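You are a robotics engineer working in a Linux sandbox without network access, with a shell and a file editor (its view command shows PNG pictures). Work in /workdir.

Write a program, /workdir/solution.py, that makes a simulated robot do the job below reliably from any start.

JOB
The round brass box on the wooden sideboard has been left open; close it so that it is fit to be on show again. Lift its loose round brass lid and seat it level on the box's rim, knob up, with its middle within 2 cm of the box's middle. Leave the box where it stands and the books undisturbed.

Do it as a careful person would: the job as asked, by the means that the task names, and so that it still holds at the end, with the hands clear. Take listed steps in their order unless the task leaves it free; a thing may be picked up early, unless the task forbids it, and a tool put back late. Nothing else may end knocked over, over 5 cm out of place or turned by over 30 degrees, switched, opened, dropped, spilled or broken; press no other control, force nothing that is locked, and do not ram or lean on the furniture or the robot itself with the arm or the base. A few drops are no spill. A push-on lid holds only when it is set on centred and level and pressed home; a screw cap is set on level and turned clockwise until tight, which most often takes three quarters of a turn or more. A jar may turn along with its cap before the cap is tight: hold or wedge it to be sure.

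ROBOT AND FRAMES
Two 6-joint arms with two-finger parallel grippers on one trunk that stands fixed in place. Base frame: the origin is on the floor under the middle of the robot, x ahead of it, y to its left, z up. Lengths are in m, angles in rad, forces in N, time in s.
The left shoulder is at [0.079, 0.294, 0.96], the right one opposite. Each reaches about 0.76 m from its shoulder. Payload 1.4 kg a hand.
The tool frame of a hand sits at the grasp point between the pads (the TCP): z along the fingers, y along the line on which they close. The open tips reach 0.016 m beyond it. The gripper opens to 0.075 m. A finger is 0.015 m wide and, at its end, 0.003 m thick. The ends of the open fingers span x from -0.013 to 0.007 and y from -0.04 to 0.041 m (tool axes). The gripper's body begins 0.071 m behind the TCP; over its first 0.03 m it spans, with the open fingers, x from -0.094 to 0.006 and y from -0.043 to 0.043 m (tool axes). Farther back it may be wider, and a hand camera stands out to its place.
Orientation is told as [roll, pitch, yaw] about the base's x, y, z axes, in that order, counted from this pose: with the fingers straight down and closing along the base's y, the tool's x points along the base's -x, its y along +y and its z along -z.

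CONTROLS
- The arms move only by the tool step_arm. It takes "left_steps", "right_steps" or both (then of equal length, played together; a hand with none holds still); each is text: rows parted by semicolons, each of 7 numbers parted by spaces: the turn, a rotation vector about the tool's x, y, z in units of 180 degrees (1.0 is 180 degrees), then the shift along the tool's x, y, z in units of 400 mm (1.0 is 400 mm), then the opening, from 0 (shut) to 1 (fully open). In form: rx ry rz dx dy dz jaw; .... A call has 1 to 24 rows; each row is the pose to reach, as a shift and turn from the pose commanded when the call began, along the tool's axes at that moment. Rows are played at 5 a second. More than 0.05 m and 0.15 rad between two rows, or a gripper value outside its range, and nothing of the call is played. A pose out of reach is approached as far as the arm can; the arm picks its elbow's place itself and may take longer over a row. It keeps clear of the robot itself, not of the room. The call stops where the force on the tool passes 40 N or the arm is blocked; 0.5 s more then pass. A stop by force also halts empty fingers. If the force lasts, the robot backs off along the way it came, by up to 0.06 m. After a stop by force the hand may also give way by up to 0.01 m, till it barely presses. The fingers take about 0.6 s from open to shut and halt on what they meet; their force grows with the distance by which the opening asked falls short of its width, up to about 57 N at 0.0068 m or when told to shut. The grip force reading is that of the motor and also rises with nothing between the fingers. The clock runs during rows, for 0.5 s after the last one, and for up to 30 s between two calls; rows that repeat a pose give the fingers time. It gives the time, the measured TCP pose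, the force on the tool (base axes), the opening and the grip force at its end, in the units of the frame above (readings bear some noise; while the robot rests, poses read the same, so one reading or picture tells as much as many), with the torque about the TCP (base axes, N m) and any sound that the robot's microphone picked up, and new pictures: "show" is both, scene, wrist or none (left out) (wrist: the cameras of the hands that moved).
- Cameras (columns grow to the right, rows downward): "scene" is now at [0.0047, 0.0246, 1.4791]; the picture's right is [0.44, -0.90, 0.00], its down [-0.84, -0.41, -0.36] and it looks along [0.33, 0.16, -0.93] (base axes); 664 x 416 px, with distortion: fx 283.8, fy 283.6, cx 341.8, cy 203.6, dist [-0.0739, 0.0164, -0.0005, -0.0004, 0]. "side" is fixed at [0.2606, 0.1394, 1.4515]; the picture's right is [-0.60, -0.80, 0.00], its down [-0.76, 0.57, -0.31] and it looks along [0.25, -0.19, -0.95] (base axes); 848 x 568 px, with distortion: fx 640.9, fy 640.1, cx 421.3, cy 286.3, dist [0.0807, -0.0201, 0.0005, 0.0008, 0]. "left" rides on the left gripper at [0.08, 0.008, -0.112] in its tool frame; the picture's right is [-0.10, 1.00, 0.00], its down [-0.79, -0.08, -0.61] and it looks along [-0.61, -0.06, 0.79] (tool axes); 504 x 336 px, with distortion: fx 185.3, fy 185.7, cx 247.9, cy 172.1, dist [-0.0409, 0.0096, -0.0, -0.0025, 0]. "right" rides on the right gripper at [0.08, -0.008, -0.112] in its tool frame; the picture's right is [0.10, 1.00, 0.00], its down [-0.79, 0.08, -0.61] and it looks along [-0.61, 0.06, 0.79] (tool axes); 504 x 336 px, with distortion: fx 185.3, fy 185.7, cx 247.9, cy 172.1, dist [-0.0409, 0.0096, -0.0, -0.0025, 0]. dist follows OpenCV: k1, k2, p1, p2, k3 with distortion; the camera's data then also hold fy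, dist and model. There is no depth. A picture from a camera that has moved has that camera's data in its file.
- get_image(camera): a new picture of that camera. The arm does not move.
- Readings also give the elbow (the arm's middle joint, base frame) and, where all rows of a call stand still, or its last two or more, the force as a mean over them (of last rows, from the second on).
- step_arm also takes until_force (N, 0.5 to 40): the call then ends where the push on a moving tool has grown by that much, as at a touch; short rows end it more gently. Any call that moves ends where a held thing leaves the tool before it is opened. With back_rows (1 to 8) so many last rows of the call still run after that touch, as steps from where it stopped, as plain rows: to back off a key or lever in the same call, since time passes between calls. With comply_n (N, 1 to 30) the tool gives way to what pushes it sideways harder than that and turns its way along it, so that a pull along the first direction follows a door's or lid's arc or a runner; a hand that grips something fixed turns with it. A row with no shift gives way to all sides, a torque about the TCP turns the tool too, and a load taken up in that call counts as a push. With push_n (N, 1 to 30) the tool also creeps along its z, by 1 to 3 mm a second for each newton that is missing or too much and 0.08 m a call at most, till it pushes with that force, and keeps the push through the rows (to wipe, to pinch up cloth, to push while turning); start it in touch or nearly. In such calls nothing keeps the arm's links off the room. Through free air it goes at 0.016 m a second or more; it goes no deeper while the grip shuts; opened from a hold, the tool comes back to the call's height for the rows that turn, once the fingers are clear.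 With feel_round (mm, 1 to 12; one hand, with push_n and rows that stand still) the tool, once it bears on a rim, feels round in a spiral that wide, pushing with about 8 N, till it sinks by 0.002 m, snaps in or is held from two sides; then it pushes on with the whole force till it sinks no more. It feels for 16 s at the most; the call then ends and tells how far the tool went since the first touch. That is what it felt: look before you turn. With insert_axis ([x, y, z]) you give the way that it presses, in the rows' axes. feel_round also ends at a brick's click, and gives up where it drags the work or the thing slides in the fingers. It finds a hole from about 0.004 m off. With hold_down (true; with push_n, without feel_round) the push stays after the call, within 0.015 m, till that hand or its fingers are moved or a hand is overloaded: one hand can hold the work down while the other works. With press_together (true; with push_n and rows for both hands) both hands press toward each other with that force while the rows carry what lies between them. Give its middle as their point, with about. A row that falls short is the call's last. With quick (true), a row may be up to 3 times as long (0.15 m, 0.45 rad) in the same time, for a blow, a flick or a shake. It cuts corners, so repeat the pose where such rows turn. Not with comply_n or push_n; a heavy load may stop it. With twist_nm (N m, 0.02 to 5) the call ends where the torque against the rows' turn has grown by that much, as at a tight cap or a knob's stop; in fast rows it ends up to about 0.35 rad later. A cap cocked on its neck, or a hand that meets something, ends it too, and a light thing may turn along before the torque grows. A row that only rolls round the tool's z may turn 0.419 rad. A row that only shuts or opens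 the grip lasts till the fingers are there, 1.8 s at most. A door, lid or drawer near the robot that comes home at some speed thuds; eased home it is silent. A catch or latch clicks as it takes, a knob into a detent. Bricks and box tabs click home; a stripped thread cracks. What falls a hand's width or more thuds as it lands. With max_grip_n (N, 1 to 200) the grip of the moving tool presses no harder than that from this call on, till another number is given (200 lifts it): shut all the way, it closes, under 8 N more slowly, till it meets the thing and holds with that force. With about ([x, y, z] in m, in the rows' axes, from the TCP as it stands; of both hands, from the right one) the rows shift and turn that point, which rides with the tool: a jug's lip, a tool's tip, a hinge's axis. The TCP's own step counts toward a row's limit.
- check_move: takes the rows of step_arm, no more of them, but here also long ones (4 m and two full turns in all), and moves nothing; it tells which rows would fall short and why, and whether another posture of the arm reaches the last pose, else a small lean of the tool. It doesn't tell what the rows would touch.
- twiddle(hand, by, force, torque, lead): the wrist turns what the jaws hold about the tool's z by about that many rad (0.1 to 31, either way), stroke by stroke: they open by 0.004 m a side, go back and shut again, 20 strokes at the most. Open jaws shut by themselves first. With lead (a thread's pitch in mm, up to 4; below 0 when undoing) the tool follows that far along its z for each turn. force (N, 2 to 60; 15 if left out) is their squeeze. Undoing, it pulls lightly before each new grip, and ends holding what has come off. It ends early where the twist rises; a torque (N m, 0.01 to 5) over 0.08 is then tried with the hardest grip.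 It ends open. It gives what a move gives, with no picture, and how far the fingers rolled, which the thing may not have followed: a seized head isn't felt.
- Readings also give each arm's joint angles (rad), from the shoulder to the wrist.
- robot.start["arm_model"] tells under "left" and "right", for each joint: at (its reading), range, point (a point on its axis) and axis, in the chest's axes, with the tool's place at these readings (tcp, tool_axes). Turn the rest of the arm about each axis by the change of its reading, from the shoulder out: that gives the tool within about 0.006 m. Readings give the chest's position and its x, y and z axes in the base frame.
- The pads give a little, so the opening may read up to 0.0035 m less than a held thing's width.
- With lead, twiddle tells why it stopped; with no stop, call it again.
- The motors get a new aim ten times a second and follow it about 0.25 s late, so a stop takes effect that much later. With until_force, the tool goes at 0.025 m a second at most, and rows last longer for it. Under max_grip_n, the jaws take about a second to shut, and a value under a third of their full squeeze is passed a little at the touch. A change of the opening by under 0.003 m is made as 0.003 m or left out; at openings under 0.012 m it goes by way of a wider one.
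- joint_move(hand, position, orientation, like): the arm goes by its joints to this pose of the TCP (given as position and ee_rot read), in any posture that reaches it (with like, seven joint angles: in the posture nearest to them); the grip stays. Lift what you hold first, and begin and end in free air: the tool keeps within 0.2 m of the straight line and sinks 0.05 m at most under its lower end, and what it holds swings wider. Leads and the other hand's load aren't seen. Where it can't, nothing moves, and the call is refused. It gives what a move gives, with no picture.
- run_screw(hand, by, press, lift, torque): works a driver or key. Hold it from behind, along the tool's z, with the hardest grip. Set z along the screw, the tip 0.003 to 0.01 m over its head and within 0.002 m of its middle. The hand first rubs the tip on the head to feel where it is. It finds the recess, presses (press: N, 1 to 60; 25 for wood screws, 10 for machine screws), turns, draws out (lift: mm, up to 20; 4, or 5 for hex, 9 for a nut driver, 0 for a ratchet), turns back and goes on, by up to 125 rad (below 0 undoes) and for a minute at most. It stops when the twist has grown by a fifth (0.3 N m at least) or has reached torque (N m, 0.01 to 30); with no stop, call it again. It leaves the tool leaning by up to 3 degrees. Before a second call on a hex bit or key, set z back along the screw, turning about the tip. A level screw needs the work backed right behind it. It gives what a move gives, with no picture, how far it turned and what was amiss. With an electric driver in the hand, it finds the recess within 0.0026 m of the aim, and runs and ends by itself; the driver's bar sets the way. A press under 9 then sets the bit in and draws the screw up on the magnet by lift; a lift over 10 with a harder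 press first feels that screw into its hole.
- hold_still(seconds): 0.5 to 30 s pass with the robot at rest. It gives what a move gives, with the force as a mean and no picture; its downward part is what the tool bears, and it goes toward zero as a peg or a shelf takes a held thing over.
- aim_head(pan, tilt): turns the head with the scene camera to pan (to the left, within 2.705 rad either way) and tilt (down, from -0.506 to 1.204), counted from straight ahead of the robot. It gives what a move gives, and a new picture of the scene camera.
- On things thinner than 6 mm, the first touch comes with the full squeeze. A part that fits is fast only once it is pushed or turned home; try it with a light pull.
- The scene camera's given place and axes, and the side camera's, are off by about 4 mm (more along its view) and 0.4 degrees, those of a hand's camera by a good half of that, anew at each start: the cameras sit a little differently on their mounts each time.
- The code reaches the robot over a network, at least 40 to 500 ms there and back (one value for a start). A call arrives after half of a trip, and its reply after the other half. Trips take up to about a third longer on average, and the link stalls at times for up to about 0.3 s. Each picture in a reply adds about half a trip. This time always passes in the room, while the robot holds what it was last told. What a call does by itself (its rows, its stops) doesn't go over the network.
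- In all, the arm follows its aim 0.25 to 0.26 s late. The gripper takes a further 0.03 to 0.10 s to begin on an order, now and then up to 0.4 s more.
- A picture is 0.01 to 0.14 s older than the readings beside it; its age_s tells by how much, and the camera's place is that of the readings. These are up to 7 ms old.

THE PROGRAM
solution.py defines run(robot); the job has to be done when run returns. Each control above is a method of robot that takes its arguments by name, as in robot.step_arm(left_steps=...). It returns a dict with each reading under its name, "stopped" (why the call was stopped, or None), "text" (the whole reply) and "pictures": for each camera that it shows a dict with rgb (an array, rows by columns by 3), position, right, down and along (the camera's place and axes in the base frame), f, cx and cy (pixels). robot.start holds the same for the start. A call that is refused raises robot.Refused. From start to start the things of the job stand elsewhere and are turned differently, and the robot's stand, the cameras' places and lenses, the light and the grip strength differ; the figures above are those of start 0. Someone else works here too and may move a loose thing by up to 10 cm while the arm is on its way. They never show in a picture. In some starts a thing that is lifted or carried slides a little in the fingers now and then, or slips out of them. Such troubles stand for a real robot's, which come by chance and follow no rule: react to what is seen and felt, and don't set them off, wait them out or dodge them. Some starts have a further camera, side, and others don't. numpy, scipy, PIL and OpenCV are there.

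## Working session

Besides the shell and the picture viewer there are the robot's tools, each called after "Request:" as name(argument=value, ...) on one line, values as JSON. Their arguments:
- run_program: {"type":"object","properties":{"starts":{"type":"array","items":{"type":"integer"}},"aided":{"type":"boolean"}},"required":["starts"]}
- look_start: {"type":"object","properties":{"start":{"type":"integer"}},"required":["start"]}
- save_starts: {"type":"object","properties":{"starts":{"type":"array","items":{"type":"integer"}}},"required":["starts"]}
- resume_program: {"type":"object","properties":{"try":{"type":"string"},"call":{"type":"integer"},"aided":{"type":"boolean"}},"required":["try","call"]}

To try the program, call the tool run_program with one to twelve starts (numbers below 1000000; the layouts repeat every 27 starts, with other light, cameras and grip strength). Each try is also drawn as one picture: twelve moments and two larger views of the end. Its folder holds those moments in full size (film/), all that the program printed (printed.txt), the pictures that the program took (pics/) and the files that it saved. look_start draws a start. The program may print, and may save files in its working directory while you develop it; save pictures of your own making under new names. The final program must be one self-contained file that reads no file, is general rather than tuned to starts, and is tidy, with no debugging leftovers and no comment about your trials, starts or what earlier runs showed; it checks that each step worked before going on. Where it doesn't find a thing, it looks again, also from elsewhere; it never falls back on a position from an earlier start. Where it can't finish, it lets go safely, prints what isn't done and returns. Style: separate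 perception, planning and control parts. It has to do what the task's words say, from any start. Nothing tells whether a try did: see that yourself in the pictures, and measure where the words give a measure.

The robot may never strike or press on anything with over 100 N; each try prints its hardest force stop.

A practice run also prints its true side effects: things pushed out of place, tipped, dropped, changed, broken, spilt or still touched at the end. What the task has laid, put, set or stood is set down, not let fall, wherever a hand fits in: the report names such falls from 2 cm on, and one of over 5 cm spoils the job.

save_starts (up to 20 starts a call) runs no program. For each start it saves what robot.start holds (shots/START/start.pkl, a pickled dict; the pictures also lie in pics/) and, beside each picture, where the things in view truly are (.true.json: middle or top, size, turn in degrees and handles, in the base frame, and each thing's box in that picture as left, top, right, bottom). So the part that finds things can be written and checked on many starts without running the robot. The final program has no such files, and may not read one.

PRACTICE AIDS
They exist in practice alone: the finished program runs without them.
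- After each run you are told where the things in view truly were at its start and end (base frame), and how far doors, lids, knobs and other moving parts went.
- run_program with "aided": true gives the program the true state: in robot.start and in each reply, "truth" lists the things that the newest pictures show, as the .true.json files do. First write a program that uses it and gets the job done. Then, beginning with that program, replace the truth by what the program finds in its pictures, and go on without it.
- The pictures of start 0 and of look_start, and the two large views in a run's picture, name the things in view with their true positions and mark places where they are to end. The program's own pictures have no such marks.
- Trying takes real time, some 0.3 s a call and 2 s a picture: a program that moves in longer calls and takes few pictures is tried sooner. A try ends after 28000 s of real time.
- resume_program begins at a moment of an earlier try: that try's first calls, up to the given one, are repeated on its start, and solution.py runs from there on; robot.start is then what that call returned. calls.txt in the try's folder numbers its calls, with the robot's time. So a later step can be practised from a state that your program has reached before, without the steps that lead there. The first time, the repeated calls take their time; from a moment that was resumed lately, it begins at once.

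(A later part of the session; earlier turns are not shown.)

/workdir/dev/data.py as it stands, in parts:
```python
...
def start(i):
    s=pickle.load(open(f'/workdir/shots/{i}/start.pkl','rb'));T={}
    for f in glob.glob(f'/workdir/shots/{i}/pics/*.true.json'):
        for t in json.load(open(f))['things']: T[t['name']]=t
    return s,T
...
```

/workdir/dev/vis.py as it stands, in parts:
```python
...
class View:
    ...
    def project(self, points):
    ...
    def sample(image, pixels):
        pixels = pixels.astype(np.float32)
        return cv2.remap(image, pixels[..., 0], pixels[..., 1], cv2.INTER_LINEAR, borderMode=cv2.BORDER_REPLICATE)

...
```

```bash
cd /workdir && cat dev/ctl.py && cat dev/vis.py
```

```text
import numpy as np, cv2, pickle
from scipy.spatial.transform import Rotation
np.set_printoptions(linewidth=200,suppress=True,precision=4)
UP=np.array([0,0,1.])
FINGERS_DOWN=np.diag([-1.,1,-1])
def turn(v): return cv2.Rodrigues(np.asarray(v,float))[0]
def turn_of(R): return Rotation.from_matrix(R).as_rotvec()
def unit(v): return v/np.linalg.norm(v)
class Chain:
    def __init__(self,start,side):
        m=start['arm_model'][side]
        chest=np.array(start['chest axes']).T; o=np.array(start['chest position'])
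        self.used=[i for i,a in enumerate(m['axis']) if any(a)]
        self.zero=np.array(m['at'])[self.used]; self.range=np.array(m['range'])[self.used]
        self.points=np.array(m['point'])[self.used]@chest.T+o
        self.axes=np.array([unit(chest@m['axis'][i]) for i in self.used])
        self.tcp=chest@m['tcp']+o
        self.tool=Rotation.from_matrix(chest@np.array(m['tool_axes']).T).as_matrix()
    def forward(self,q,full=False):
        R=np.eye(3);t=np.zeros(3);P=[];A=[]
        for pt,ax,a in zip(self.points,self.axes,q-self.zero):
            P.append(R@pt+t);A.append(R@ax)
            Ri=turn(ax*a);t=R@(pt-Ri@pt)+t;R=R@Ri
        if full: return R@self.tcp+t,R@self.tool,np.array(P),np.array(A)
        return R@self.tcp+t,R@self.tool
    def inverse(self,p,R,q):
        lo=self.range[:,0].copy();lo[2]=0.30
        for _ in range(60):
            pp,RR,P,A=self.forward(q,True)
            e=np.r_[p-pp,0.3*turn_of(R@RR.T)]
            if np.linalg.norm(e)<3e-5: break
            J=np.vstack([np.cross(A,pp-P).T,0.3*A.T])
            dq=J.T@np.linalg.solve(J@J.T+1e-6*np.eye(6),e)
            q=np.clip(q+dq*min(1,0.3/np.abs(dq).max()),lo,self.range[:,1])
        return q,np.linalg.norm(e)
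    def pose(self,p,tilt):
        d=p[:2]-self.points[0,:2]
        return turn(UP*np.arctan2(d[1],d[0]))@turn([0,-tilt,0])@FINGERS_DOWN
BAND=np.array([4,15,9,7,6,6])*1e-3
class Arm:
    def __init__(self,bot,side):
        self.bot=bot;self.side=side;self.chain=Chain(bot.robot.start,side);self.jaw=1.
        self.read(bot.robot.start);self.aim=(self.p,self.R);self.qa=self.q.copy();self.centre=np.zeros(6)
    def read(self,r):
        s=self.side
        self.p=np.array(r[s+'_position']);self.R=Rotation.from_euler('xyz',r[s+'_ee_rot']).as_matrix()@FINGERS_DOWN
        self.q=self.chain.inverse(self.p,self.R,np.array(r[s+'_joint angles'])[self.chain.used])[0]
        self.width=r[s+'_grip_width'];self.force=np.array(r[s+'_ft_force'])
    def play(self,aims,**k):
        p0,R0=self.aim
        rows=[np.r_[turn_of(R0.T@R)/np.pi,R0.T@(p-p0)/0.4,self.jaw] for p,R in aims]
        r=self.bot.robot.step_arm(**{self.side+'_steps':';'.join(' '.join('%.6f'%v for v in row) for row in rows)},**k)
        self.bot.rec(r);self.read(r);self.aim=aims[-1]
        self.short=any('out of reach' in k for k in r)
        if r['stopped'] or self.short:
            print('!!',r['stopped'],[v for k,v in r.items() if 'out of reach' in k]);self.aim=(self.p,self.R)
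        self.qa=self.chain.inverse(*self.aim,self.q)[0]
        return r
    def follow(self,poses,**k):
        q=self.q;q0=q;s=(self.qa-q-self.centre)/BAND;aims=[];run=np.zeros(6)
        for p,R in poses:
            qn,e=self.chain.inverse(p,R,q);d=qn-q
            s=np.clip(s+d/0.0007,-1,1);run=np.where(run*d>=0,run+d,d);q=qn
            aims.append(self.chain.forward(q+self.centre+BAND*s))
        r=self.play(aims,**k)
        lag=self.qa-self.q
        if not r['stopped']:
            moved=(np.abs(run)>0.01)|((np.abs(self.q-q0)>0.002)&(np.sign(self.q-q0)==np.sign(run)))
            self.centre=np.where(moved,lag-BAND*np.sign(run),np.clip(self.centre,lag-BAND,lag+BAND))
        return r
    def move(self,p,R,step=0.02,tag='',**k):
        p=np.array(p,float);p0,R0=self.p,self.R;w=turn_of(R0.T@R)
        n=int(min(24,max(1,np.ceil(np.linalg.norm(p-p0)/step),np.ceil(np.linalg.norm(w)/0.07))))
        r=self.follow([(p0+(p-p0)*a,R0@turn(w*a)) for a in np.arange(1,n+1)/n],**k)
        print(tag,self.side,r['time'],'tgt',p,'err',((self.p-p)*1e3).round(1),np.degrees(turn_of(self.R@R.T)).round(1),'F',self.force,'w',self.width,'c',(self.centre*1e3).round(0),'el %.2f'%self.q[2])
        return r
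    def settle(self,p,R,tol=0.001,n=4,**k):
        for i in range(n):
            r=self.move(p,R,**k)
            if np.linalg.norm(self.p-p)<tol or r['stopped']: break
        return r
    def grip(self,jaw,**k):
        self.jaw=jaw;return self.play([self.aim]*3,**k)
class Bot:
    def __init__(s,robot):
        s.robot=robot;s.log=[];s.T={};s.rec(robot.start);s.arms={h:Arm(s,h) for h in ('left','right')};s.shots=[]
    def rec(s,r):
        for t in r.get('truth',[]) or []: s.T[t['name']]=t
    def snap(s,tag,cams):
        pics={}
        for c in cams:
            try: r=s.robot.get_image(camera=c)
            except s.robot.Refused: continue
            s.rec(r);pics.update(r['pictures'])
        s.shots.append(dict(tag=tag,pics=pics,lid=s.T['brass lid'],box=s.T['round brass box'],arms={h:(a.p,a.R,a.width) for h,a in s.arms.items()}))
        l,b=s.T['brass lid'],s.T['round brass box'];print('   snap',tag,'lid',l['centre'],l['tilt'],l['foot_top_z'],'box',b['centre'],'off',((np.array(l['centre'])-b['centre'])*1e3).round())
    def lid(s): return np.array(s.T['brass lid']['centre'])
    def box(s): return np.array(s.T['round brass box']['centre'])
    def save(s): pickle.dump(s.shots,open('shots.pkl','wb'))
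from dataclasses import dataclass, replace
import cv2
import numpy as np
from scipy.ndimage import gaussian_filter1d

UP = np.array([0.0, 0.0, 1.0])

def unit(v):
    return v / np.linalg.norm(v, axis=-1, keepdims=True)

@dataclass(frozen=True)
class Circle:
    radius: float
    height: float
    look: str            # "falls" / "rises": brightness going outward; "dark": a dark line
    weight: float = 1.0

@dataclass(frozen=True)
class Shape:
    circles: tuple
    solids: tuple        # (radius, bottom, top) of the cylinders that hide what is behind them

LID = Shape((Circle(0.0690, 0.0150, "dark"), Circle(0.0828, 0.0105, "falls", 0.5)),
            ((0.072, 0.0, 0.005), (0.083, 0.005, 0.0105), (0.069, 0.0105, 0.015)))
BOX = Shape((Circle(0.0790, 0.045, "falls"), Circle(0.0750, 0.045, "rises"),
             Circle(0.0840, 0.008, "falls"), Circle(0.0790, 0.009, "rises")),
            ((0.079, 0.0, 0.045),))
BEAD = 0.0028

class View:
    def __init__(self, picture):
        self.origin = np.array(picture["position"], float)
        u, _, vt = np.linalg.svd(np.array([picture["right"], picture["down"], picture["along"]]))
        self.axes = u @ vt
        self.focal = np.array([picture["f"], picture.get("fy", picture["f"])])
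        self.centre = np.array([picture["cx"], picture["cy"]])
        self.dist = np.array(picture.get("dist", np.zeros(5)), float)
        self.rgb = np.asarray(picture["rgb"], np.float32)
        self.grey = cv2.GaussianBlur(self.rgb[..., :2].mean(axis=2), (0, 0), 0.6)
        self.size = np.array(self.grey.shape[::-1])

    def project(self, points):
        local = (points - self.origin) @ self.axes.T
        depth = np.maximum(local[..., 2], 1e-3)
        x, y = np.clip(local[..., 0] / depth, -3, 3), np.clip(local[..., 1] / depth, -3, 3)
        k1, k2, p1, p2, k3 = self.dist
        r2 = np.minimum(x * x + y * y, 3.5)
        gain = 1 + r2 * (k1 + r2 * (k2 + r2 * k3))
        return np.stack([x * gain + 2 * p1 * x * y + p2 * (r2 + 2 * x * x),
                         y * gain + p1 * (r2 + 2 * y * y) + 2 * p2 * x * y], -1) * self.focal + self.centre

    def inside(self, pixels, margin=0.0):
        return np.all((pixels >= margin) & (pixels <= self.size - 1 - margin), axis=-1)

    @staticmethod
    def sample(image, pixels):
        pixels = pixels.astype(np.float32)
        return cv2.remap(image, pixels[..., 0], pixels[..., 1], cv2.INTER_LINEAR, borderMode=cv2.BORDER_REPLICATE)

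def axis_of(pose):
    return unit(np.array([pose[3], pose[4], 1.0]))

def on_circle(pose, radius, height, angles):
    axis = axis_of(pose)
    first = unit(np.array([axis[2], 0.0, -axis[0]]))
    second = np.cross(axis, first)
    return (pose[:3] + np.multiply.outer(height, axis) + (radius * np.cos(angles))[..., None] * first
            + (radius * np.sin(angles))[..., None] * second)

def hidden(view, points, shape, pose, margin=-0.0003):
    axis = axis_of(pose)
    start, ray = points - pose[:3], view.origin - points
    height, climb = start @ axis, ray @ axis
    climb = np.where(np.abs(climb) < 1e-6, 1e-6, climb)
    flat_start, flat_ray = start - np.outer(height, axis), ray - np.outer(climb, axis)
    nearest = -np.sum(flat_start * flat_ray, 1) / np.maximum(np.sum(flat_ray ** 2, 1), 1e-9)
    result = np.zeros(len(points), bool)
    for radius, bottom, top in shape.solids:
        ends = np.sort([(bottom - margin - height) / climb, (top + margin - height) / climb], axis=0)
        enter, leave = np.maximum(ends[0], 0), np.minimum(ends[1], 1)
        closest = flat_start + flat_ray * np.clip(nearest, enter, leave)[:, None]
        result |= (enter < leave) & (np.linalg.norm(closest, axis=1) < radius + margin)
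    return result

def find_edges(view, shape, pose, reach, cover=None, count=96):
    angles = (np.arange(count) + 0.5) * 2 * np.pi / count
    found = []
    for index, circle in enumerate(shape.circles):
        points = on_circle(pose, circle.radius, circle.height, angles)
        pixels = view.project(points)
        tangent = view.project(on_circle(pose, circle.radius, circle.height, angles + 0.01)) - pixels
        outward = view.project(on_circle(pose, circle.radius + 0.001, circle.height, angles)) - pixels
        normal = unit(tangent[:, ::-1] * [1, -1] + 1e-9)
        normal *= np.where(np.sum(normal * outward, 1) < 0, -1, 1)[:, None]
        seen = view.inside(pixels, 4) & ~hidden(view, points, shape, pose)
        if cover is not None:
            seen &= ~hidden(view, points, *cover, margin=0.0006)
        if not seen.any():
            continue
        pixels, normal, points = pixels[seen], normal[seen], points[seen]
        steps = np.arange(-reach, reach + 0.25, 0.5)
        def grey(offset):
            return view.sample(view.grey, pixels[:, None] + normal[:, None] * (steps + offset)[..., None])
        if circle.look == "dark":
            width = BEAD * view.focal[0] / ((points - view.origin) @ view.axes[2])[:, None]
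            core = (grey(-width / 3) + grey(0) + grey(width / 3)) / 3
            flanks = np.array([grey(-width / 2 - 1.2), grey(width / 2 + 1.2)])
            response = flanks.mean(axis=0) - core
            contrast = (flanks.min(axis=0) - core) / (core + 30)
        else:
            inner, outer = grey(-0.8), grey(0.8)
            response = inner - outer if circle.look == "falls" else outer - inner
            contrast = response / (np.minimum(inner, outer) + 30)
        peaks = (response[:, 1:-1] >= response[:, :-2]) & (response[:, 1:-1] > response[:, 2:]) & (contrast[:, 1:-1] > 0.05)
        merit = np.where(peaks, response[:, 1:-1] * np.exp(-0.5 * (steps[1:-1] / reach) ** 2), 0)
        best = merit.argmax(axis=1) + 1
        rows = np.arange(len(best))
        before, at, after = (response[rows, best + k] for k in (-1, 0, 1))
        shift = steps[best] + 0.25 * (after - before) / np.maximum(2 * at - before - after, 1e-6)
        hit = merit.max(axis=1) > 0
        weight = np.where(hit, circle.weight * np.clip(contrast[rows, best] / 0.25, 0, 1), 0)
        found.append(np.column_stack([np.full(len(best), index), angles[seen], normal, pixels + normal * np.where(hit, shift, 0)[:, None], weight]))
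    return np.vstack(found) if found else np.zeros((0, 7))

def misses(view, shape, pose, edges):
    index = edges[:, 0].astype(int)
    radius = np.array([c.radius for c in shape.circles])[index]
    height = np.array([c.height for c in shape.circles])[index]
    return np.sum((view.project(on_circle(pose, radius, height, edges[:, 1])) - edges[:, 4:6]) * edges[:, 2:4], 1)

def fit(view, shape, pose, spread, cover=None, reaches=(8, 5, 3, 2), prior=None):
    prior = pose.copy() if prior is None else prior
    stiffness = np.diag(1 / np.asarray(spread, float) ** 2)
    for reach in reaches:
        edges = find_edges(view, shape, pose, reach, cover)
        if len(edges) < 12: return pose,0,None,edges
        for scale in (reach / 2, reach / 3, reach / 4, reach / 4):
            miss = misses(view, shape, pose, edges)
            slope = np.column_stack([(misses(view, shape, pose + d, edges) - miss) / 1e-5 for d in np.eye(5) * 1e-5])
            weight = edges[:, 6] / (1 + (miss / scale) ** 2) ** 2 / 1.0 ** 2
            information = slope.T @ (slope * weight[:, None]) + stiffness
            pose = pose - np.linalg.solve(information, slope.T @ (weight * miss) + stiffness @ (pose - prior))
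    good = (np.abs(misses(view, shape, pose, edges)) < 0.9) & (edges[:, 6] > 0)
    return pose, good.mean(), np.sqrt(np.diag(np.linalg.inv(information))), edges
```

```bash
cd /workdir && cat dev/cal1.py dev/data.py dev/reach.py dev/kin.py dev/mont.py; cat solution.py | tail -12; python -c "
import pickle,numpy as np,cv2
ims=[]
for s in (3,5,6,8,13,14,17,18,19,23,24,25):
    r=pickle.load(open(f'runs/010_start{s}/survey.pkl','rb'))
    im=np.ascontiguousarray(r['pictures']['scene']['rgb'][:,:,::-1]).copy()
    cv2.putText(im,str(s),(10,30),0,1,(0,0,255),2)
    ims.append(im)
cv2.imwrite('m.png',np.vstack([np.hstack(ims[i:i+3]) for i in range(0,12,3)]))
print(r.keys()); print(r['truth'])
"
```

```text
import sys,pickle;sys.path.insert(0,'dev')
from vis import *
from scipy.optimize import least_squares
np.set_printoptions(linewidth=200,suppress=True,precision=2)
def draw(view,items,sc=2):
    im=cv2.resize(view.rgb.astype(np.uint8)[:,:,::-1],None,fx=sc,fy=sc,interpolation=cv2.INTER_CUBIC)
    for shape,pose,edges in items:
        m=misses(view,shape,pose,edges)
        for e,mm in zip(edges,m):
            col=(255,0,0) if e[6]==0 else (0,255,0) if abs(mm)<0.9 else (0,0,255)
            cv2.circle(im,tuple(((e[4:6]+.5)*sc-.5).round().astype(int)),1,col,-1)
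    return im
def calibrate(shape,obs,free,fixed_sd=1e-2):
    for it in range(4):
        R=[fit(v,shape,p,sp,cover=c,reaches=(8,5,3,2) if it<2 else (3,2)) for v,p,sp,c in obs]
        obs=[(v,r[0],sp,c) for (v,p,sp,c),r in zip(obs,R)]
        ok=[i for i,r in enumerate(R) if r[1]>0.35]
        def mk(x):
            cs=list(shape.circles)
            for (k,f),d in zip(free,x): cs[k]=replace(cs[k],**{f:getattr(cs[k],f)+d})
            return replace(shape,circles=tuple(cs))
        H=np.eye(len(free))/fixed_sd**2;g=np.zeros(len(free))
        for i in ok:
            v,p,sp,c=obs[i];E=R[i][3];m=misses(v,shape,p,E);w=E[:,6]/(1+(m/1.0)**2)**2
            Jp=np.column_stack([(misses(v,shape,p+d,E)-m)/1e-5 for d in np.eye(5)*1e-5])
            Js=np.column_stack([(misses(v,mk(d),p,E)-m)/1e-5 for d in np.eye(len(free))*1e-5])
            A=Jp.T@(Jp*w[:,None])+np.diag(1/np.array(sp)**2);B=Js.T@(Jp*w[:,None])
            H+=Js.T@(Js*w[:,None])-B@np.linalg.solve(A,B.T);g+=Js.T@(w*m)-B@np.linalg.solve(A,Jp.T@(w*m))
        shape=mk(-np.linalg.solve(H,g))
        print(len(ok),'of',len(R),'support %.2f'%np.mean([R[i][1] for i in ok]),[(round(c.radius*1e3,2),round(c.height*1e3,2)) for c in shape.circles])
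    return shape,obs,R
if __name__=='__main__':
    S=pickle.load(open('runs/008_start22/shots.pkl','rb'))
    sp=[.02,.02,.02,.1,.1]
    obs=[(View(s['pics']['left']),np.r_[np.array(s['lid']['centre'])-[0,0,.0205],0,0],sp,None) for s in S[1:60]]
    lid,obs,R=calibrate(LID,obs,[(0,'radius'),(0,'height')])
    for s,r in list(zip(S[1:],R))[:16]: print(s['tag'],(r[0][:3]+axis_of(r[0])*.0205-s['lid']['centre'])*1e3,np.degrees(r[0][3:]),s['lid']['tilt'],round(r[1],2),r[2]*1e3)
    ob=[(o[0],np.r_[np.array(s['box']['centre'][:2])+(o[1][:2]-s['lid']['centre'][:2]),.56+o[1][2]+.0205-s['lid']['centre'][2],0,0],[.02,.02,.02,.03,.03],(lid,o[1])) for s,o in zip(S[1:],obs) if s['tag'] in('far','pre','at','lift','carried','hover') and (s['tag'] in ('hover','carried') or s['lid']['centre'][2]<.59)]
    box,ob,RB=calibrate(BOX,ob,[(0,'radius'),(1,'radius'),(2,'height'),(3,'height'),(3,'radius')])
    ims=[draw(obs[i][0],[(lid,R[i][0],R[i][3])]) for i in (0,2)]+[draw(ob[i][0],[(box,RB[i][0],RB[i][3])]) for i in (0,5)]
    ims=[cv2.rotate(im,cv2.ROTATE_180)[200:] for im in ims]
    cv2.imwrite('m.png',np.vstack([np.hstack(ims[:2]),np.hstack(ims[2:])]))
import pickle,json,glob,numpy as np
def start(i):
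    s=pickle.load(open(f'/workdir/shots/{i}/start.pkl','rb'));T={}
    for f in glob.glob(f'/workdir/shots/{i}/pics/*.true.json'):
        for t in json.load(open(f))['things']: T[t['name']]=t
    return s,T
def foot(t): return np.r_[t['centre'][:2],t['centre'][2]-t['size'][2]/2,0,0]
import pickle,json,glob,sys
sys.path.insert(0,'dev')
from kin import *
s=pickle.load(open('shots/0/start.pkl','rb'))
arms={h:Arm(s,h) for h in ['left','right']}
a=arms['right']
for q3 in [0.035,0.3,0.6,1.0,1.44]:
    q=a.at.copy();q[3]=q3
    p,R,P,A=a.fk(q,True);print(q3,np.linalg.norm(P[4]-P[1]),np.linalg.norm(P[3]-P[1]),np.linalg.norm(P[4]-P[3]),np.linalg.norm(p-P[4]))
def mintilt(h,p,Lmax):
    b=np.array([0.06,0.3 if h=='left' else -0.3]);r=np.linalg.norm(p[:2]-b)-0.02;dz=p[2]-0.96
    for t in range(0,80):
        th=np.radians(t)
        w=np.array([r-0.2406*np.sin(th)+0.044*np.cos(th),dz+0.2406*np.cos(th)+0.044*np.sin(th)])
        if np.linalg.norm(w)<Lmax: return t
    return 99
for i in range(27):
    T={}
    for f in glob.glob(f'shots/{i}/pics/*.true.json'):
        for t in json.load(open(f))['things']: T[t['name']]=t
    l=np.r_[T['brass lid']['centre'][:2],0.59];b=np.r_[T['round brass box']['centre'][:2],0.63]
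    print(i,l[:2],b[:2],'L',[mintilt('left',p,0.51) for p in (l,b)],'R',[mintilt('right',p,0.51) for p in (l,b)],'d',round(np.linalg.norm((l-b)[:2]),3), T['Stone book']['yaw'])
import numpy as np
from scipy.spatial.transform import Rotation as Rot
R0=np.diag([-1.,1,-1])
def rot_from_rpy(rpy): return Rot.from_euler('xyz',rpy).as_matrix()@R0
def rpy_from_rot(R): return Rot.from_matrix(R@R0).as_euler('xyz')
class Arm:
    def __init__(s,start,side):
        m=start['arm_model'][side]
        s.at=np.array(m['at']);s.rng=np.array(m['range']);s.pt=np.array(m['point']);s.ax=np.array(m['axis'])
        s.tcp=np.array(m['tcp']);s.T=np.array(m['tool_axes']).T
        s.c=np.array(start['chest position']);s.C=np.array(start['chest axes']).T
    def fk(s,q,full=False):
        R=np.eye(3);t=np.zeros(3);P=[];A=[]
        for i in range(7):
            P.append(R@s.pt[i]+t);A.append(R@s.ax[i])
            if not s.ax[i].any(): continue
            Ri=Rot.from_rotvec(s.ax[i]/np.linalg.norm(s.ax[i])*(q[i]-s.at[i])).as_matrix()
            t=R@(s.pt[i]-Ri@s.pt[i])+t;R=R@Ri
        p=s.C@(R@s.tcp+t)+s.c;Rt=s.C@R@s.T
        if full: return p,Rt,np.array(P)@s.C.T+s.c,np.array(A)@s.C.T
        return p,Rt
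    def ik(s,p,R,q0=None,n=100):
        q=np.array(s.at if q0 is None else q0,float)
        for _ in range(n):
            pp,RR,P,A=s.fk(q,True)
            e=np.r_[p-pp,0.3*Rot.from_matrix(R@RR.T).as_rotvec()]
            if np.linalg.norm(e)<1e-4: break
            J=np.vstack([np.cross(A,pp-P).T,0.3*A.T])
            dq=J.T@np.linalg.solve(J@J.T+1e-4*np.eye(6),e)
            dq*=min(1,0.3/np.abs(dq).max())
            q=np.clip(q+dq,s.rng[:,0],s.rng[:,1])
        return q,np.linalg.norm(e)
import sys,glob,cv2,numpy as np
run,pat=sys.argv[1],sys.argv[2]
cols=int(sys.argv[3]) if len(sys.argv)>3 else 4
sc=float(sys.argv[4]) if len(sys.argv)>4 else 1
fs=sorted(f for p in pat.split(',') for f in glob.glob(f'{run}/pics/{p}.png'))
ims=[]
for f in fs:
    im=cv2.imread(f)
    if 'left' in f or 'right' in f: im=cv2.rotate(im,cv2.ROTATE_180)
    im=cv2.resize(im,(int(504*sc),int(336*sc)),interpolation=cv2.INTER_CUBIC)
    cv2.putText(im,f.split('/')[-1][:-4],(5,20),0,0.6,(0,255,0),2);ims.append(im)
while len(ims)%cols: ims.append(np.zeros_like(ims[0]))
cv2.imwrite('m.png',np.vstack([np.hstack(ims[i:i+cols]) for i in range(0,len(ims),cols)]))
            s.rec(r);pics.update(r['pictures'])
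        s.shots.append(dict(tag=tag,pics=pics,lid=s.T['brass lid'],box=s.T['round brass box'],arms={h:(a.p,a.R,a.width) for h,a in s.arms.items()}))
        l,b=s.T['brass lid'],s.T['round brass box'];print('   snap',tag,'lid',l['centre'],l['tilt'],l['foot_top_z'],'box',b['centre'],'off',((np.array(l['centre'])-b['centre'])*1e3).round())
    def lid(s): return np.array(s.T['brass lid']['centre'])
    def box(s): return np.array(s.T['round brass box']['centre'])
    def save(s): pickle.dump(s.shots,open('shots.pkl','wb'))
def run(robot):
    b=Bot(robot)
    for h,y in (('left',0.35),('right',-0.33)):
        a=b.arms[h];p=np.array([0.31,y,0.86]);a.move(p,a.chain.pose(p,0.),step=0.04)
    r=robot.aim_head(pan=0.15,tilt=1.05)
    pickle.dump(r,open('survey.pkl','wb'))
dict_keys(['stopped', 'text', 'time', 'left_position', 'left_ee_rot', 'left_ft_force', 'left_moment', 'left_grip_width', 'left_finger_force', 'left_joint angles', 'left_elbow', 'right_position', 'right_ee_rot', 'right_ft_force', 'right_moment', 'right_grip_width', 'right_finger_force', 'right_joint angles', 'right_elbow', 'chest position', 'chest axes', 'head pan, tilt', 'truth', 'pictures'])
[{'name': 'brass lid', 'centre': [0.556, 0.154, 0.58], 'size': [0.166, 0.166, 0.041], 'yaw': -24.0, 'tilt': 0, 'foot_top_z': [0.56, 0.601]}, {'name': 'round brass box', 'centre': [0.709, -0.029, 0.582], 'size': [0.172, 0.168, 0.045], 'yaw': -62.0, 'tilt': 0, 'foot_top_z': [0.56, 0.605]}, {'name': 'Ferns book', 'centre': [0.345, 0.444, 0.651], 'size': [0.2, 0.15, 0.026], 'yaw': -43.0, 'tilt': 0, 'foot_top_z': [0.638, 0.664]}, {'name': 'Paper book', 'centre': [0.349, 0.419, 0.626], 'size': [0.23, 0.17, 0.024], 'yaw': -48.0, 'tilt': 0, 'foot_top_z': [0.614, 0.638]}, {'name': 'Quiet Rooms book', 'centre': [0.384, 0.412, 0.601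], 'size': [0.26, 0.21, 0.026], 'yaw': -39.0, 'tilt': 0, 'foot_top_z': [0.588, 0.614]}, {'name': 'Stone book', 'centre': [0.398, 0.412, 0.574], 'size': [0.27, 0.22, 0.028], 'yaw': -45.0, 'tilt': 0, 'foot_top_z': [0.56, 0.588]}, {'name': 'far top sideboard drawer', 'centre': [0.401, 0.32, 0.426], 'handles': [[0.268, 0.187, 0.466]], 'moves': 'slides', 'axis': [-0.71, -0.71, 0.0], 'now': 0.0, 'shut_open': [0.0, 0.3]}]
```

View /workdir/m.png

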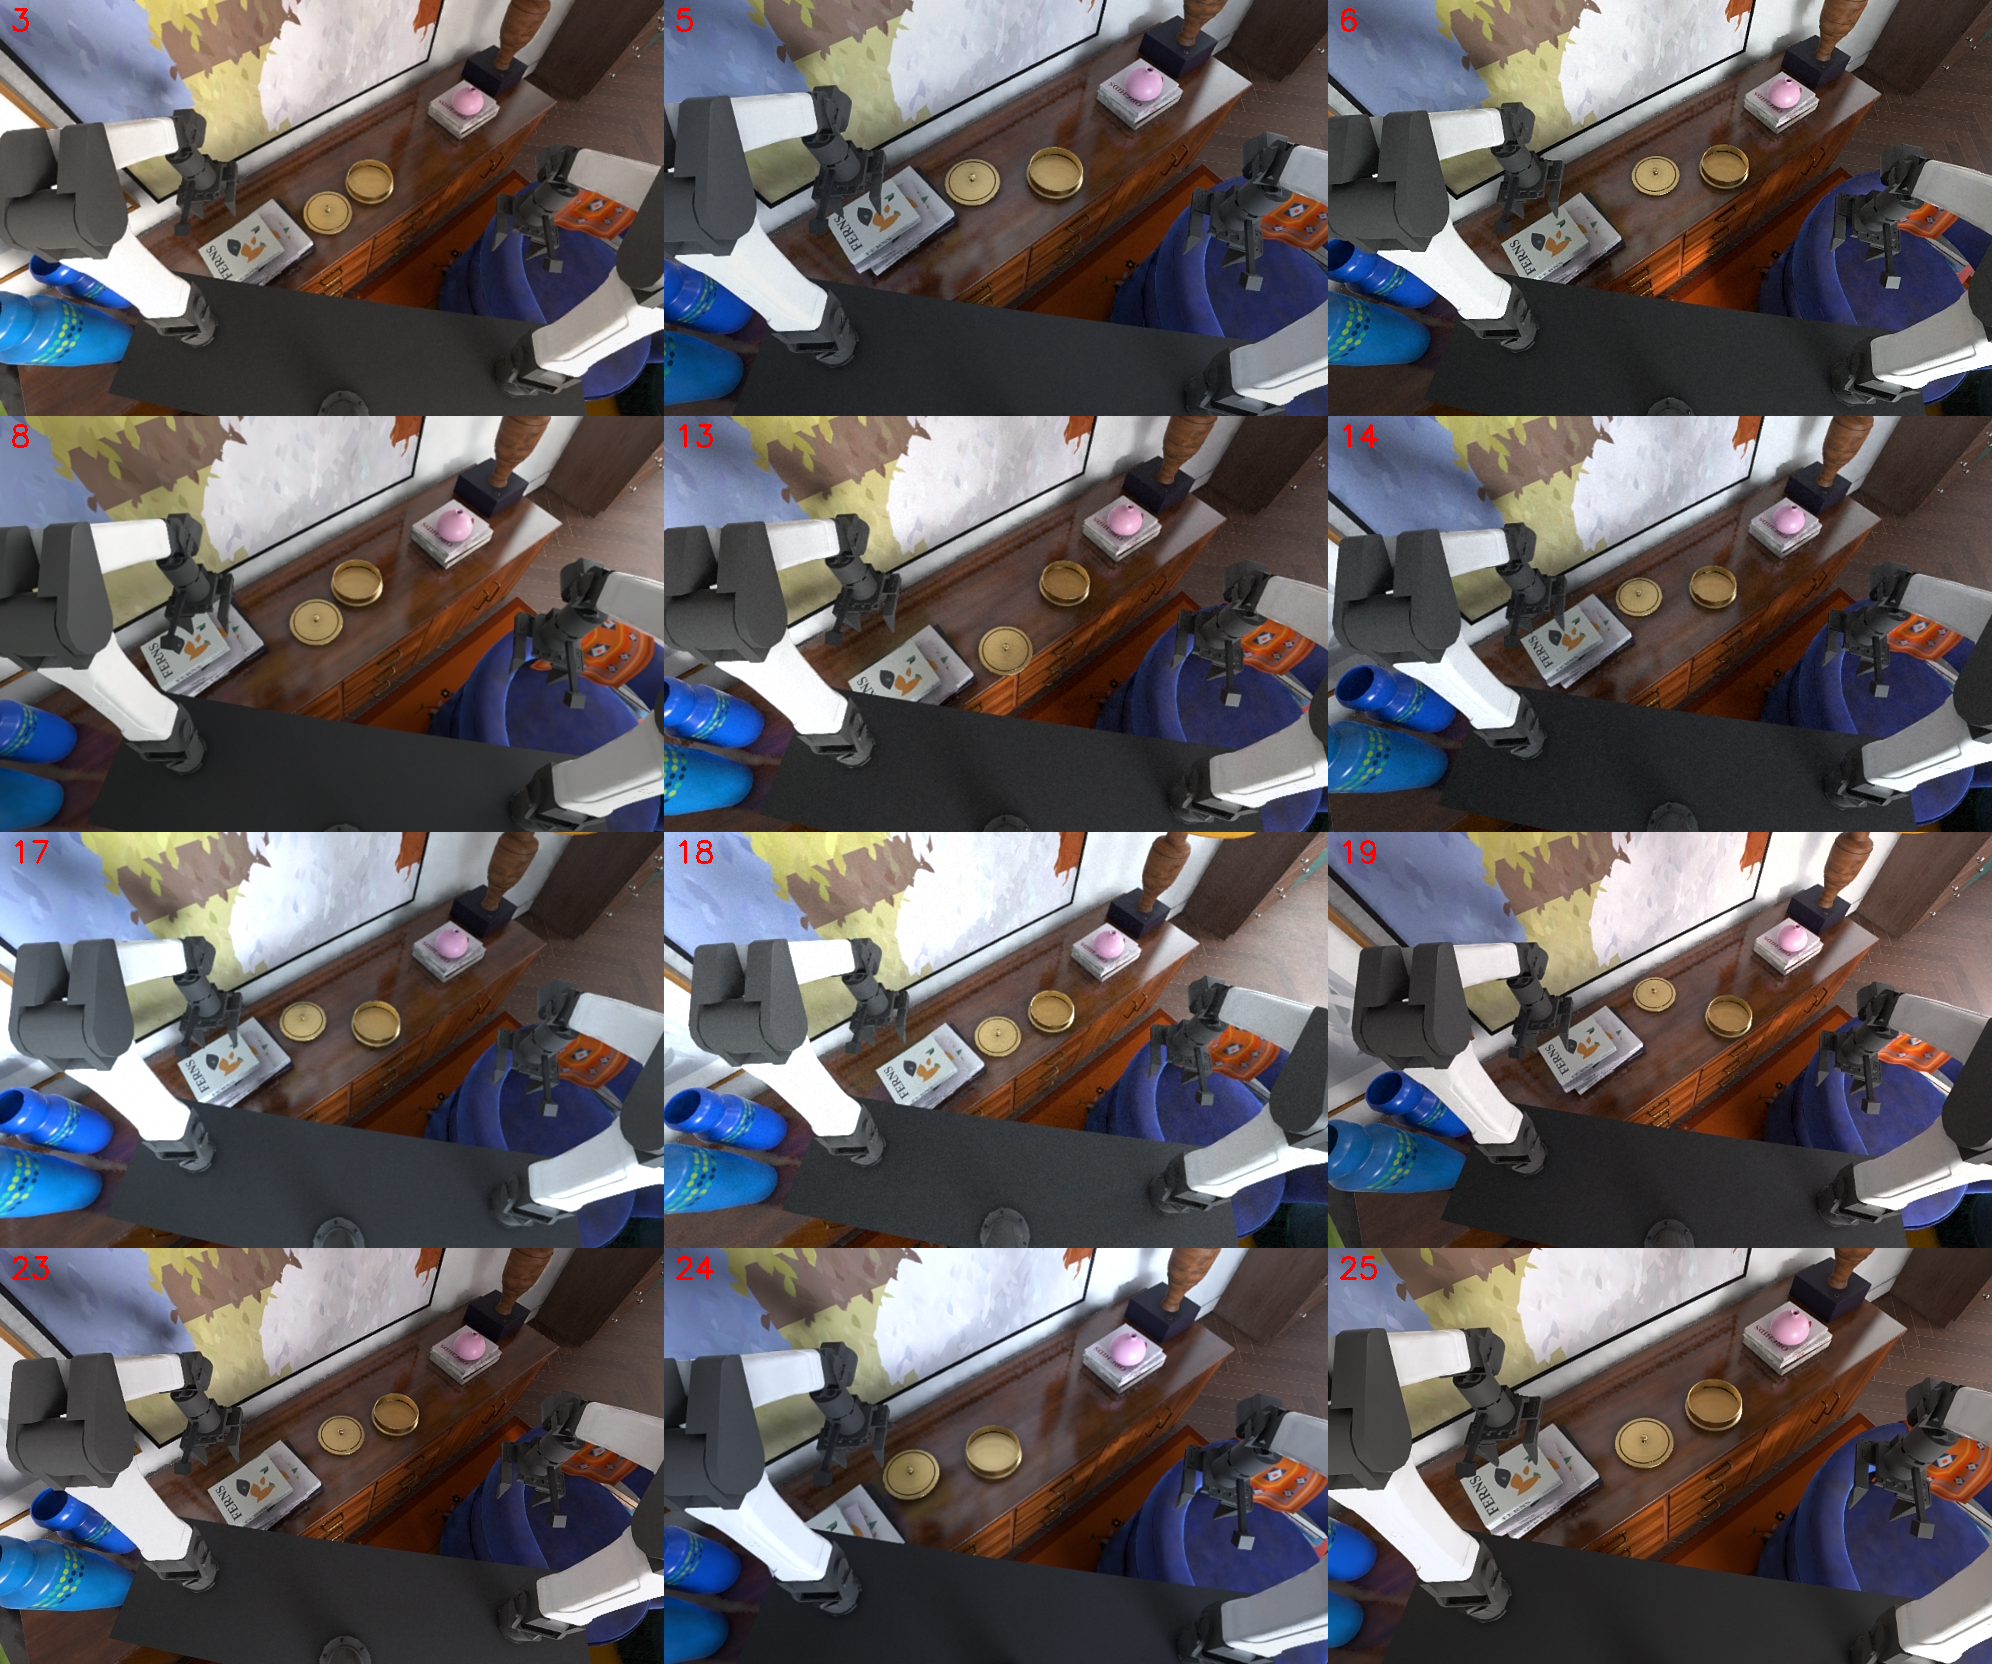

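```bash
cd /workdir && cat > dev/top.py <<'E'
import sys,pickle;sys.path.insert(0,'dev')
from vis import *
ims=[]
xs=np.arange(0.95,0.10,-0.002);ys=np.arange(0.65,-0.40,-0.002)
X,Y=np.meshgrid(xs,ys,indexing='ij')
for s in (3,5,6,8,13,14,17,18,19,23,24,25):
    r=pickle.load(open(f'runs/010_start{s}/survey.pkl','rb'))
    v=View(r['pictures']['scene'])
    im=View.sample(v.rgb,v.project(np.stack([X,Y,X*0+0.56],-1))).astype(np.uint8)[:,:,::-1].copy()
    cv2.putText(im,str(s),(10,30),0,1,(0,0,255),2)
    def px(p): return int((0.65-p[1])/0.002),int((0.95-p[0])/0.002)
    for b in ((0.06,0.3),(0.06,-0.3)):
        for R in (0.5,0.6,0.7): cv2.circle(im,px(b),int(R/0.002),(0,255,0),1)
    ims.append(im)
cv2.imwrite('m.png',np.vstack([np.hstack(ims[i:i+4]) for i in range(0,12,4)]))
E
python dev/top.py; python dev/reach.py
```

```text
0.035 0.5135769582780491 0.26402947082381234 0.25225806394205913 0.2442458436368546
0.3 0.5160559943026418 0.26402947082381234 0.25225806525741695 0.24424584261696078
0.6 0.50795451272131 0.26402947082381234 0.25225806658701155 0.24424584118470932
1.0 0.47948595330975746 0.26402947082381234 0.25225806735437456 0.24424583964783306
1.44 0.42617465241464847 0.26402947082381234 0.25225806644151144 0.24424583942582523
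0 [0.462 0.09 ] [ 0.622 -0.093] L [0, 60] R [22, 30] d 0.243 -45.0
1 [0.419 0.264] [0.652 0.124] L [0, 35] R [59, 99] d 0.272 -45.0
2 [0.47  0.166] [ 0.694 -0.035] L [0, 99] R [39, 61] d 0.301 -45.0
3 [0.505 0.131] [0.643 0.002] L [2, 46] R [38, 47] d 0.189 -45.0
4 [0.496 0.189] [ 0.608 -0.027] L [0, 41] R [52, 33] d 0.243 -45.0
5 [0.591 0.195] [ 0.651 -0.05 ] L [17, 61] R [99, 42] d 0.252 -45.0
6 [0.649 0.156] [ 0.711 -0.078] L [34, 99] R [99, 61] d 0.242 -45.0
7 [0.544 0.122] [ 0.687 -0.055] L [11, 99] R [46, 54] d 0.228 -45.0
8 [0.523 0.175] [0.682 0.067] L [3, 50] R [56, 99] d 0.192 -45.0
9 [0.572 0.148] [ 0.653 -0.114] L [16, 99] R [99, 36] d 0.274 -45.0
10 [0.518 0.25 ] [0.693 0.031] L [0, 61] R [99, 99] d 0.28 -45.0
11 [0.576 0.146] [ 0.687 -0.034] L [17, 99] R [99, 57] d 0.211 -45.0
12 [0.471 0.165] [ 0.605 -0.069] L [0, 48] R [39, 28] d 0.27 -45.0
13 [0.429 0.078] [ 0.7   -0.085] L [0, 99] R [14, 54] d 0.316 -45.0
14 [0.615 0.214] [ 0.686 -0.047] L [22, 99] R [99, 54] d 0.27 -45.0
15 [0.488 0.206] [ 0.569 -0.056] L [0, 36] R [56, 21] d 0.274 -45.0
16 [0.54  0.105] [ 0.67  -0.102] L [12, 99] R [41, 42] d 0.244 -45.0
17 [0.576 0.235] [ 0.598 -0.024] L [12, 38] R [99, 31] d 0.26 -45.0
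18 [0.525 0.112] [ 0.652 -0.072] L [8, 99] R [39, 40] d 0.224 -45.0
19 [0.728 0.176] [ 0.658 -0.116] L [99, 99] R [99, 37] d 0.3 -45.0
20 [0.416 0.213] [0.587 0.086] L [0, 22] R [40, 46] d 0.213 -45.0
21 [0.361 0.205] [0.572 0.006] L [0, 27] R [29, 29] d 0.29 -45.0
22 [0.507 0.266] [0.584 0.041] L [0, 26] R [99, 37] d 0.238 -45.0
23 [0.602 0.104] [ 0.709 -0.081] L [26, 99] R [66, 59] d 0.214 -45.0
24 [0.433 0.348] [0.537 0.12 ] L [0, 8] R [99, 40] d 0.251 -45.0
25 [0.556 0.154] [ 0.709 -0.029] L [11, 99] R [62, 99] d 0.239 -45.0
26 [0.554 0.232] [ 0.626 -0.02 ] L [7, 45] R [99, 39] d 0.262 -45.0
```

View /workdir/m.png

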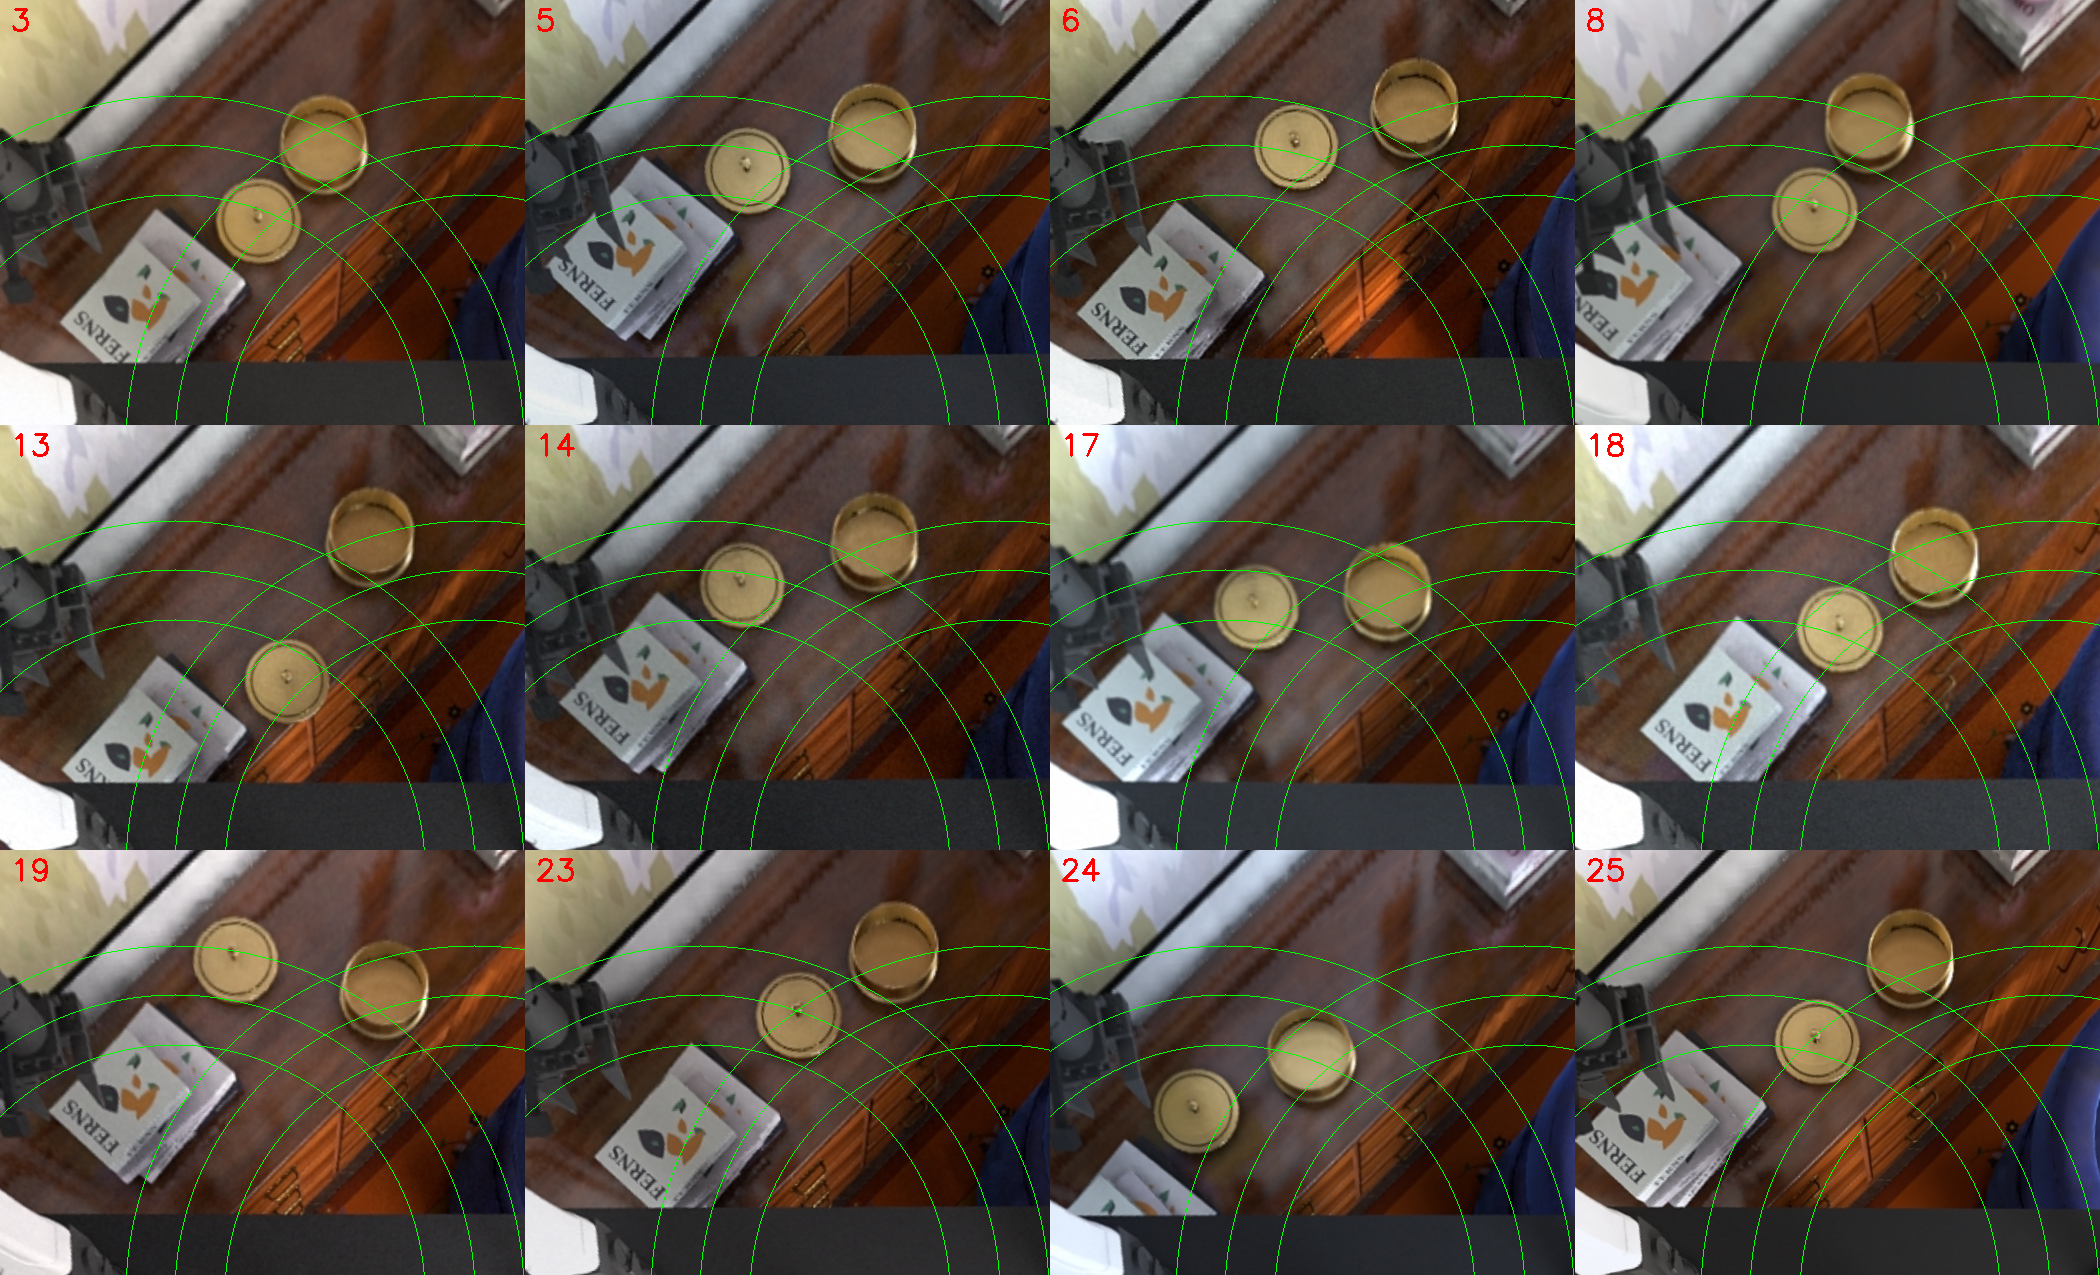

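```bash
cd /workdir
python - <<'E'
import sys,pickle;sys.path.insert(0,'dev')
from data import *
s,T=start(0)
m=s['arm_model']['right']
print(m)
print({k:v for k,v in s.items() if k not in('pictures','arm_model','text')})
from vis import *
ims=[]
xs=np.arange(0.95,0.10,-0.004);ys=np.arange(0.65,-0.40,-0.004)
X,Y=np.meshgrid(xs,ys,indexing='ij')
for s in (3,5,6,8,13,14,17,18,19,23,24,25):
    r=pickle.load(open(f'runs/010_start{s}/survey.pkl','rb'))
    v=View(r['pictures']['scene'])
    im=View.sample(v.rgb,v.project(np.stack([X,Y,X*0+0.56],-1)))
    R,G,B=im.transpose(2,0,1)
    yel=np.minimum(R,G)-B
    pale=np.minimum(G,B)
    ims.append(np.hstack([np.clip(yel*2.5,0,255),pale]).astype(np.uint8))
cv2.imwrite('m.png',np.vstack([np.hstack(ims[i:i+3]) for i in range(0,12,3)]))
E
```

```text
{'at': [0.36896, 0.81018, 0.0, 1.43955, 0.88855, 1.56277, 0.36757], 'range': [[-2.58309, 3.01942], [-1.53589, 2.05949], [0.0, 0.0], [0.03491, 3.05433], [-1.53589, 1.53589], [0.03491, 3.10669], [-2.05949, 2.05949]], 'point': [[0.06, -0.3, -0.0409], [0.0786, -0.2928, 0.0], [0.0786, -0.2928, 0.0], [0.257, -0.2238, 0.182], [0.47, -0.1415, 0.0748], [0.5071, -0.1272, 0.0009], [0.4702, -0.1411, -0.0345]], 'axis': [[0.0, 0.0, 1.0], [-0.3606, 0.9327, 0.0], [0.0, 0.0, 0.0], [-0.3606, 0.9327, 0.0], [-0.3606, 0.9327, 0.0], [-0.9327, -0.3606, -0.0032], [0.0001, 0.0086, -1.0]], 'slides': [False, False, False, False, False, False, False], 'tcp': [0.4263, -0.14, -0.1655], 'tool_axes': [[-1.0, -0.0013, -0.0001], [-0.0013, 1.0, 0.0086], [0.0001, 0.0086, -1.0]]}
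{'stopped': None, 'time': 0.0, 'left_position': [0.3819, 0.189, 0.802], 'left_ee_rot': [0.003, -0.005, 0.0], 'left_ft_force': [-0.8, 1.6, -0.3], 'left_moment': [-0.02, 0.0, 0.03], 'left_grip_width': 0.0749, 'left_finger_force': 0.1, 'left_joint angles': [0.297, 0.599, 0.0, 1.78, 0.759, 1.576, 0.297], 'left_elbow': [0.2211, 0.251, 1.1778], 'right_position': [0.4261, -0.14, 0.7944], 'right_ee_rot': [0.009, 0.0, 0.002], 'right_ft_force': [-0.2, 0.1, 0.1], 'right_moment': [-0.01, 0.01, -0.02], 'right_grip_width': 0.0749, 'right_finger_force': 0.0, 'right_joint angles': [0.368, 0.81, 0.0, 1.44, 0.888, 1.562, 0.368], 'right_elbow': [0.2571, -0.224, 1.1421], 'chest position': [0.0001, 0.0001, 0.9601], 'chest axes': [[1.0, -0.0002, 0.0], [0.0002, 1.0, 0.0], [0.0, 0.0, 1.0]], 'head pan, tilt': [0.452, 1.201]}
```

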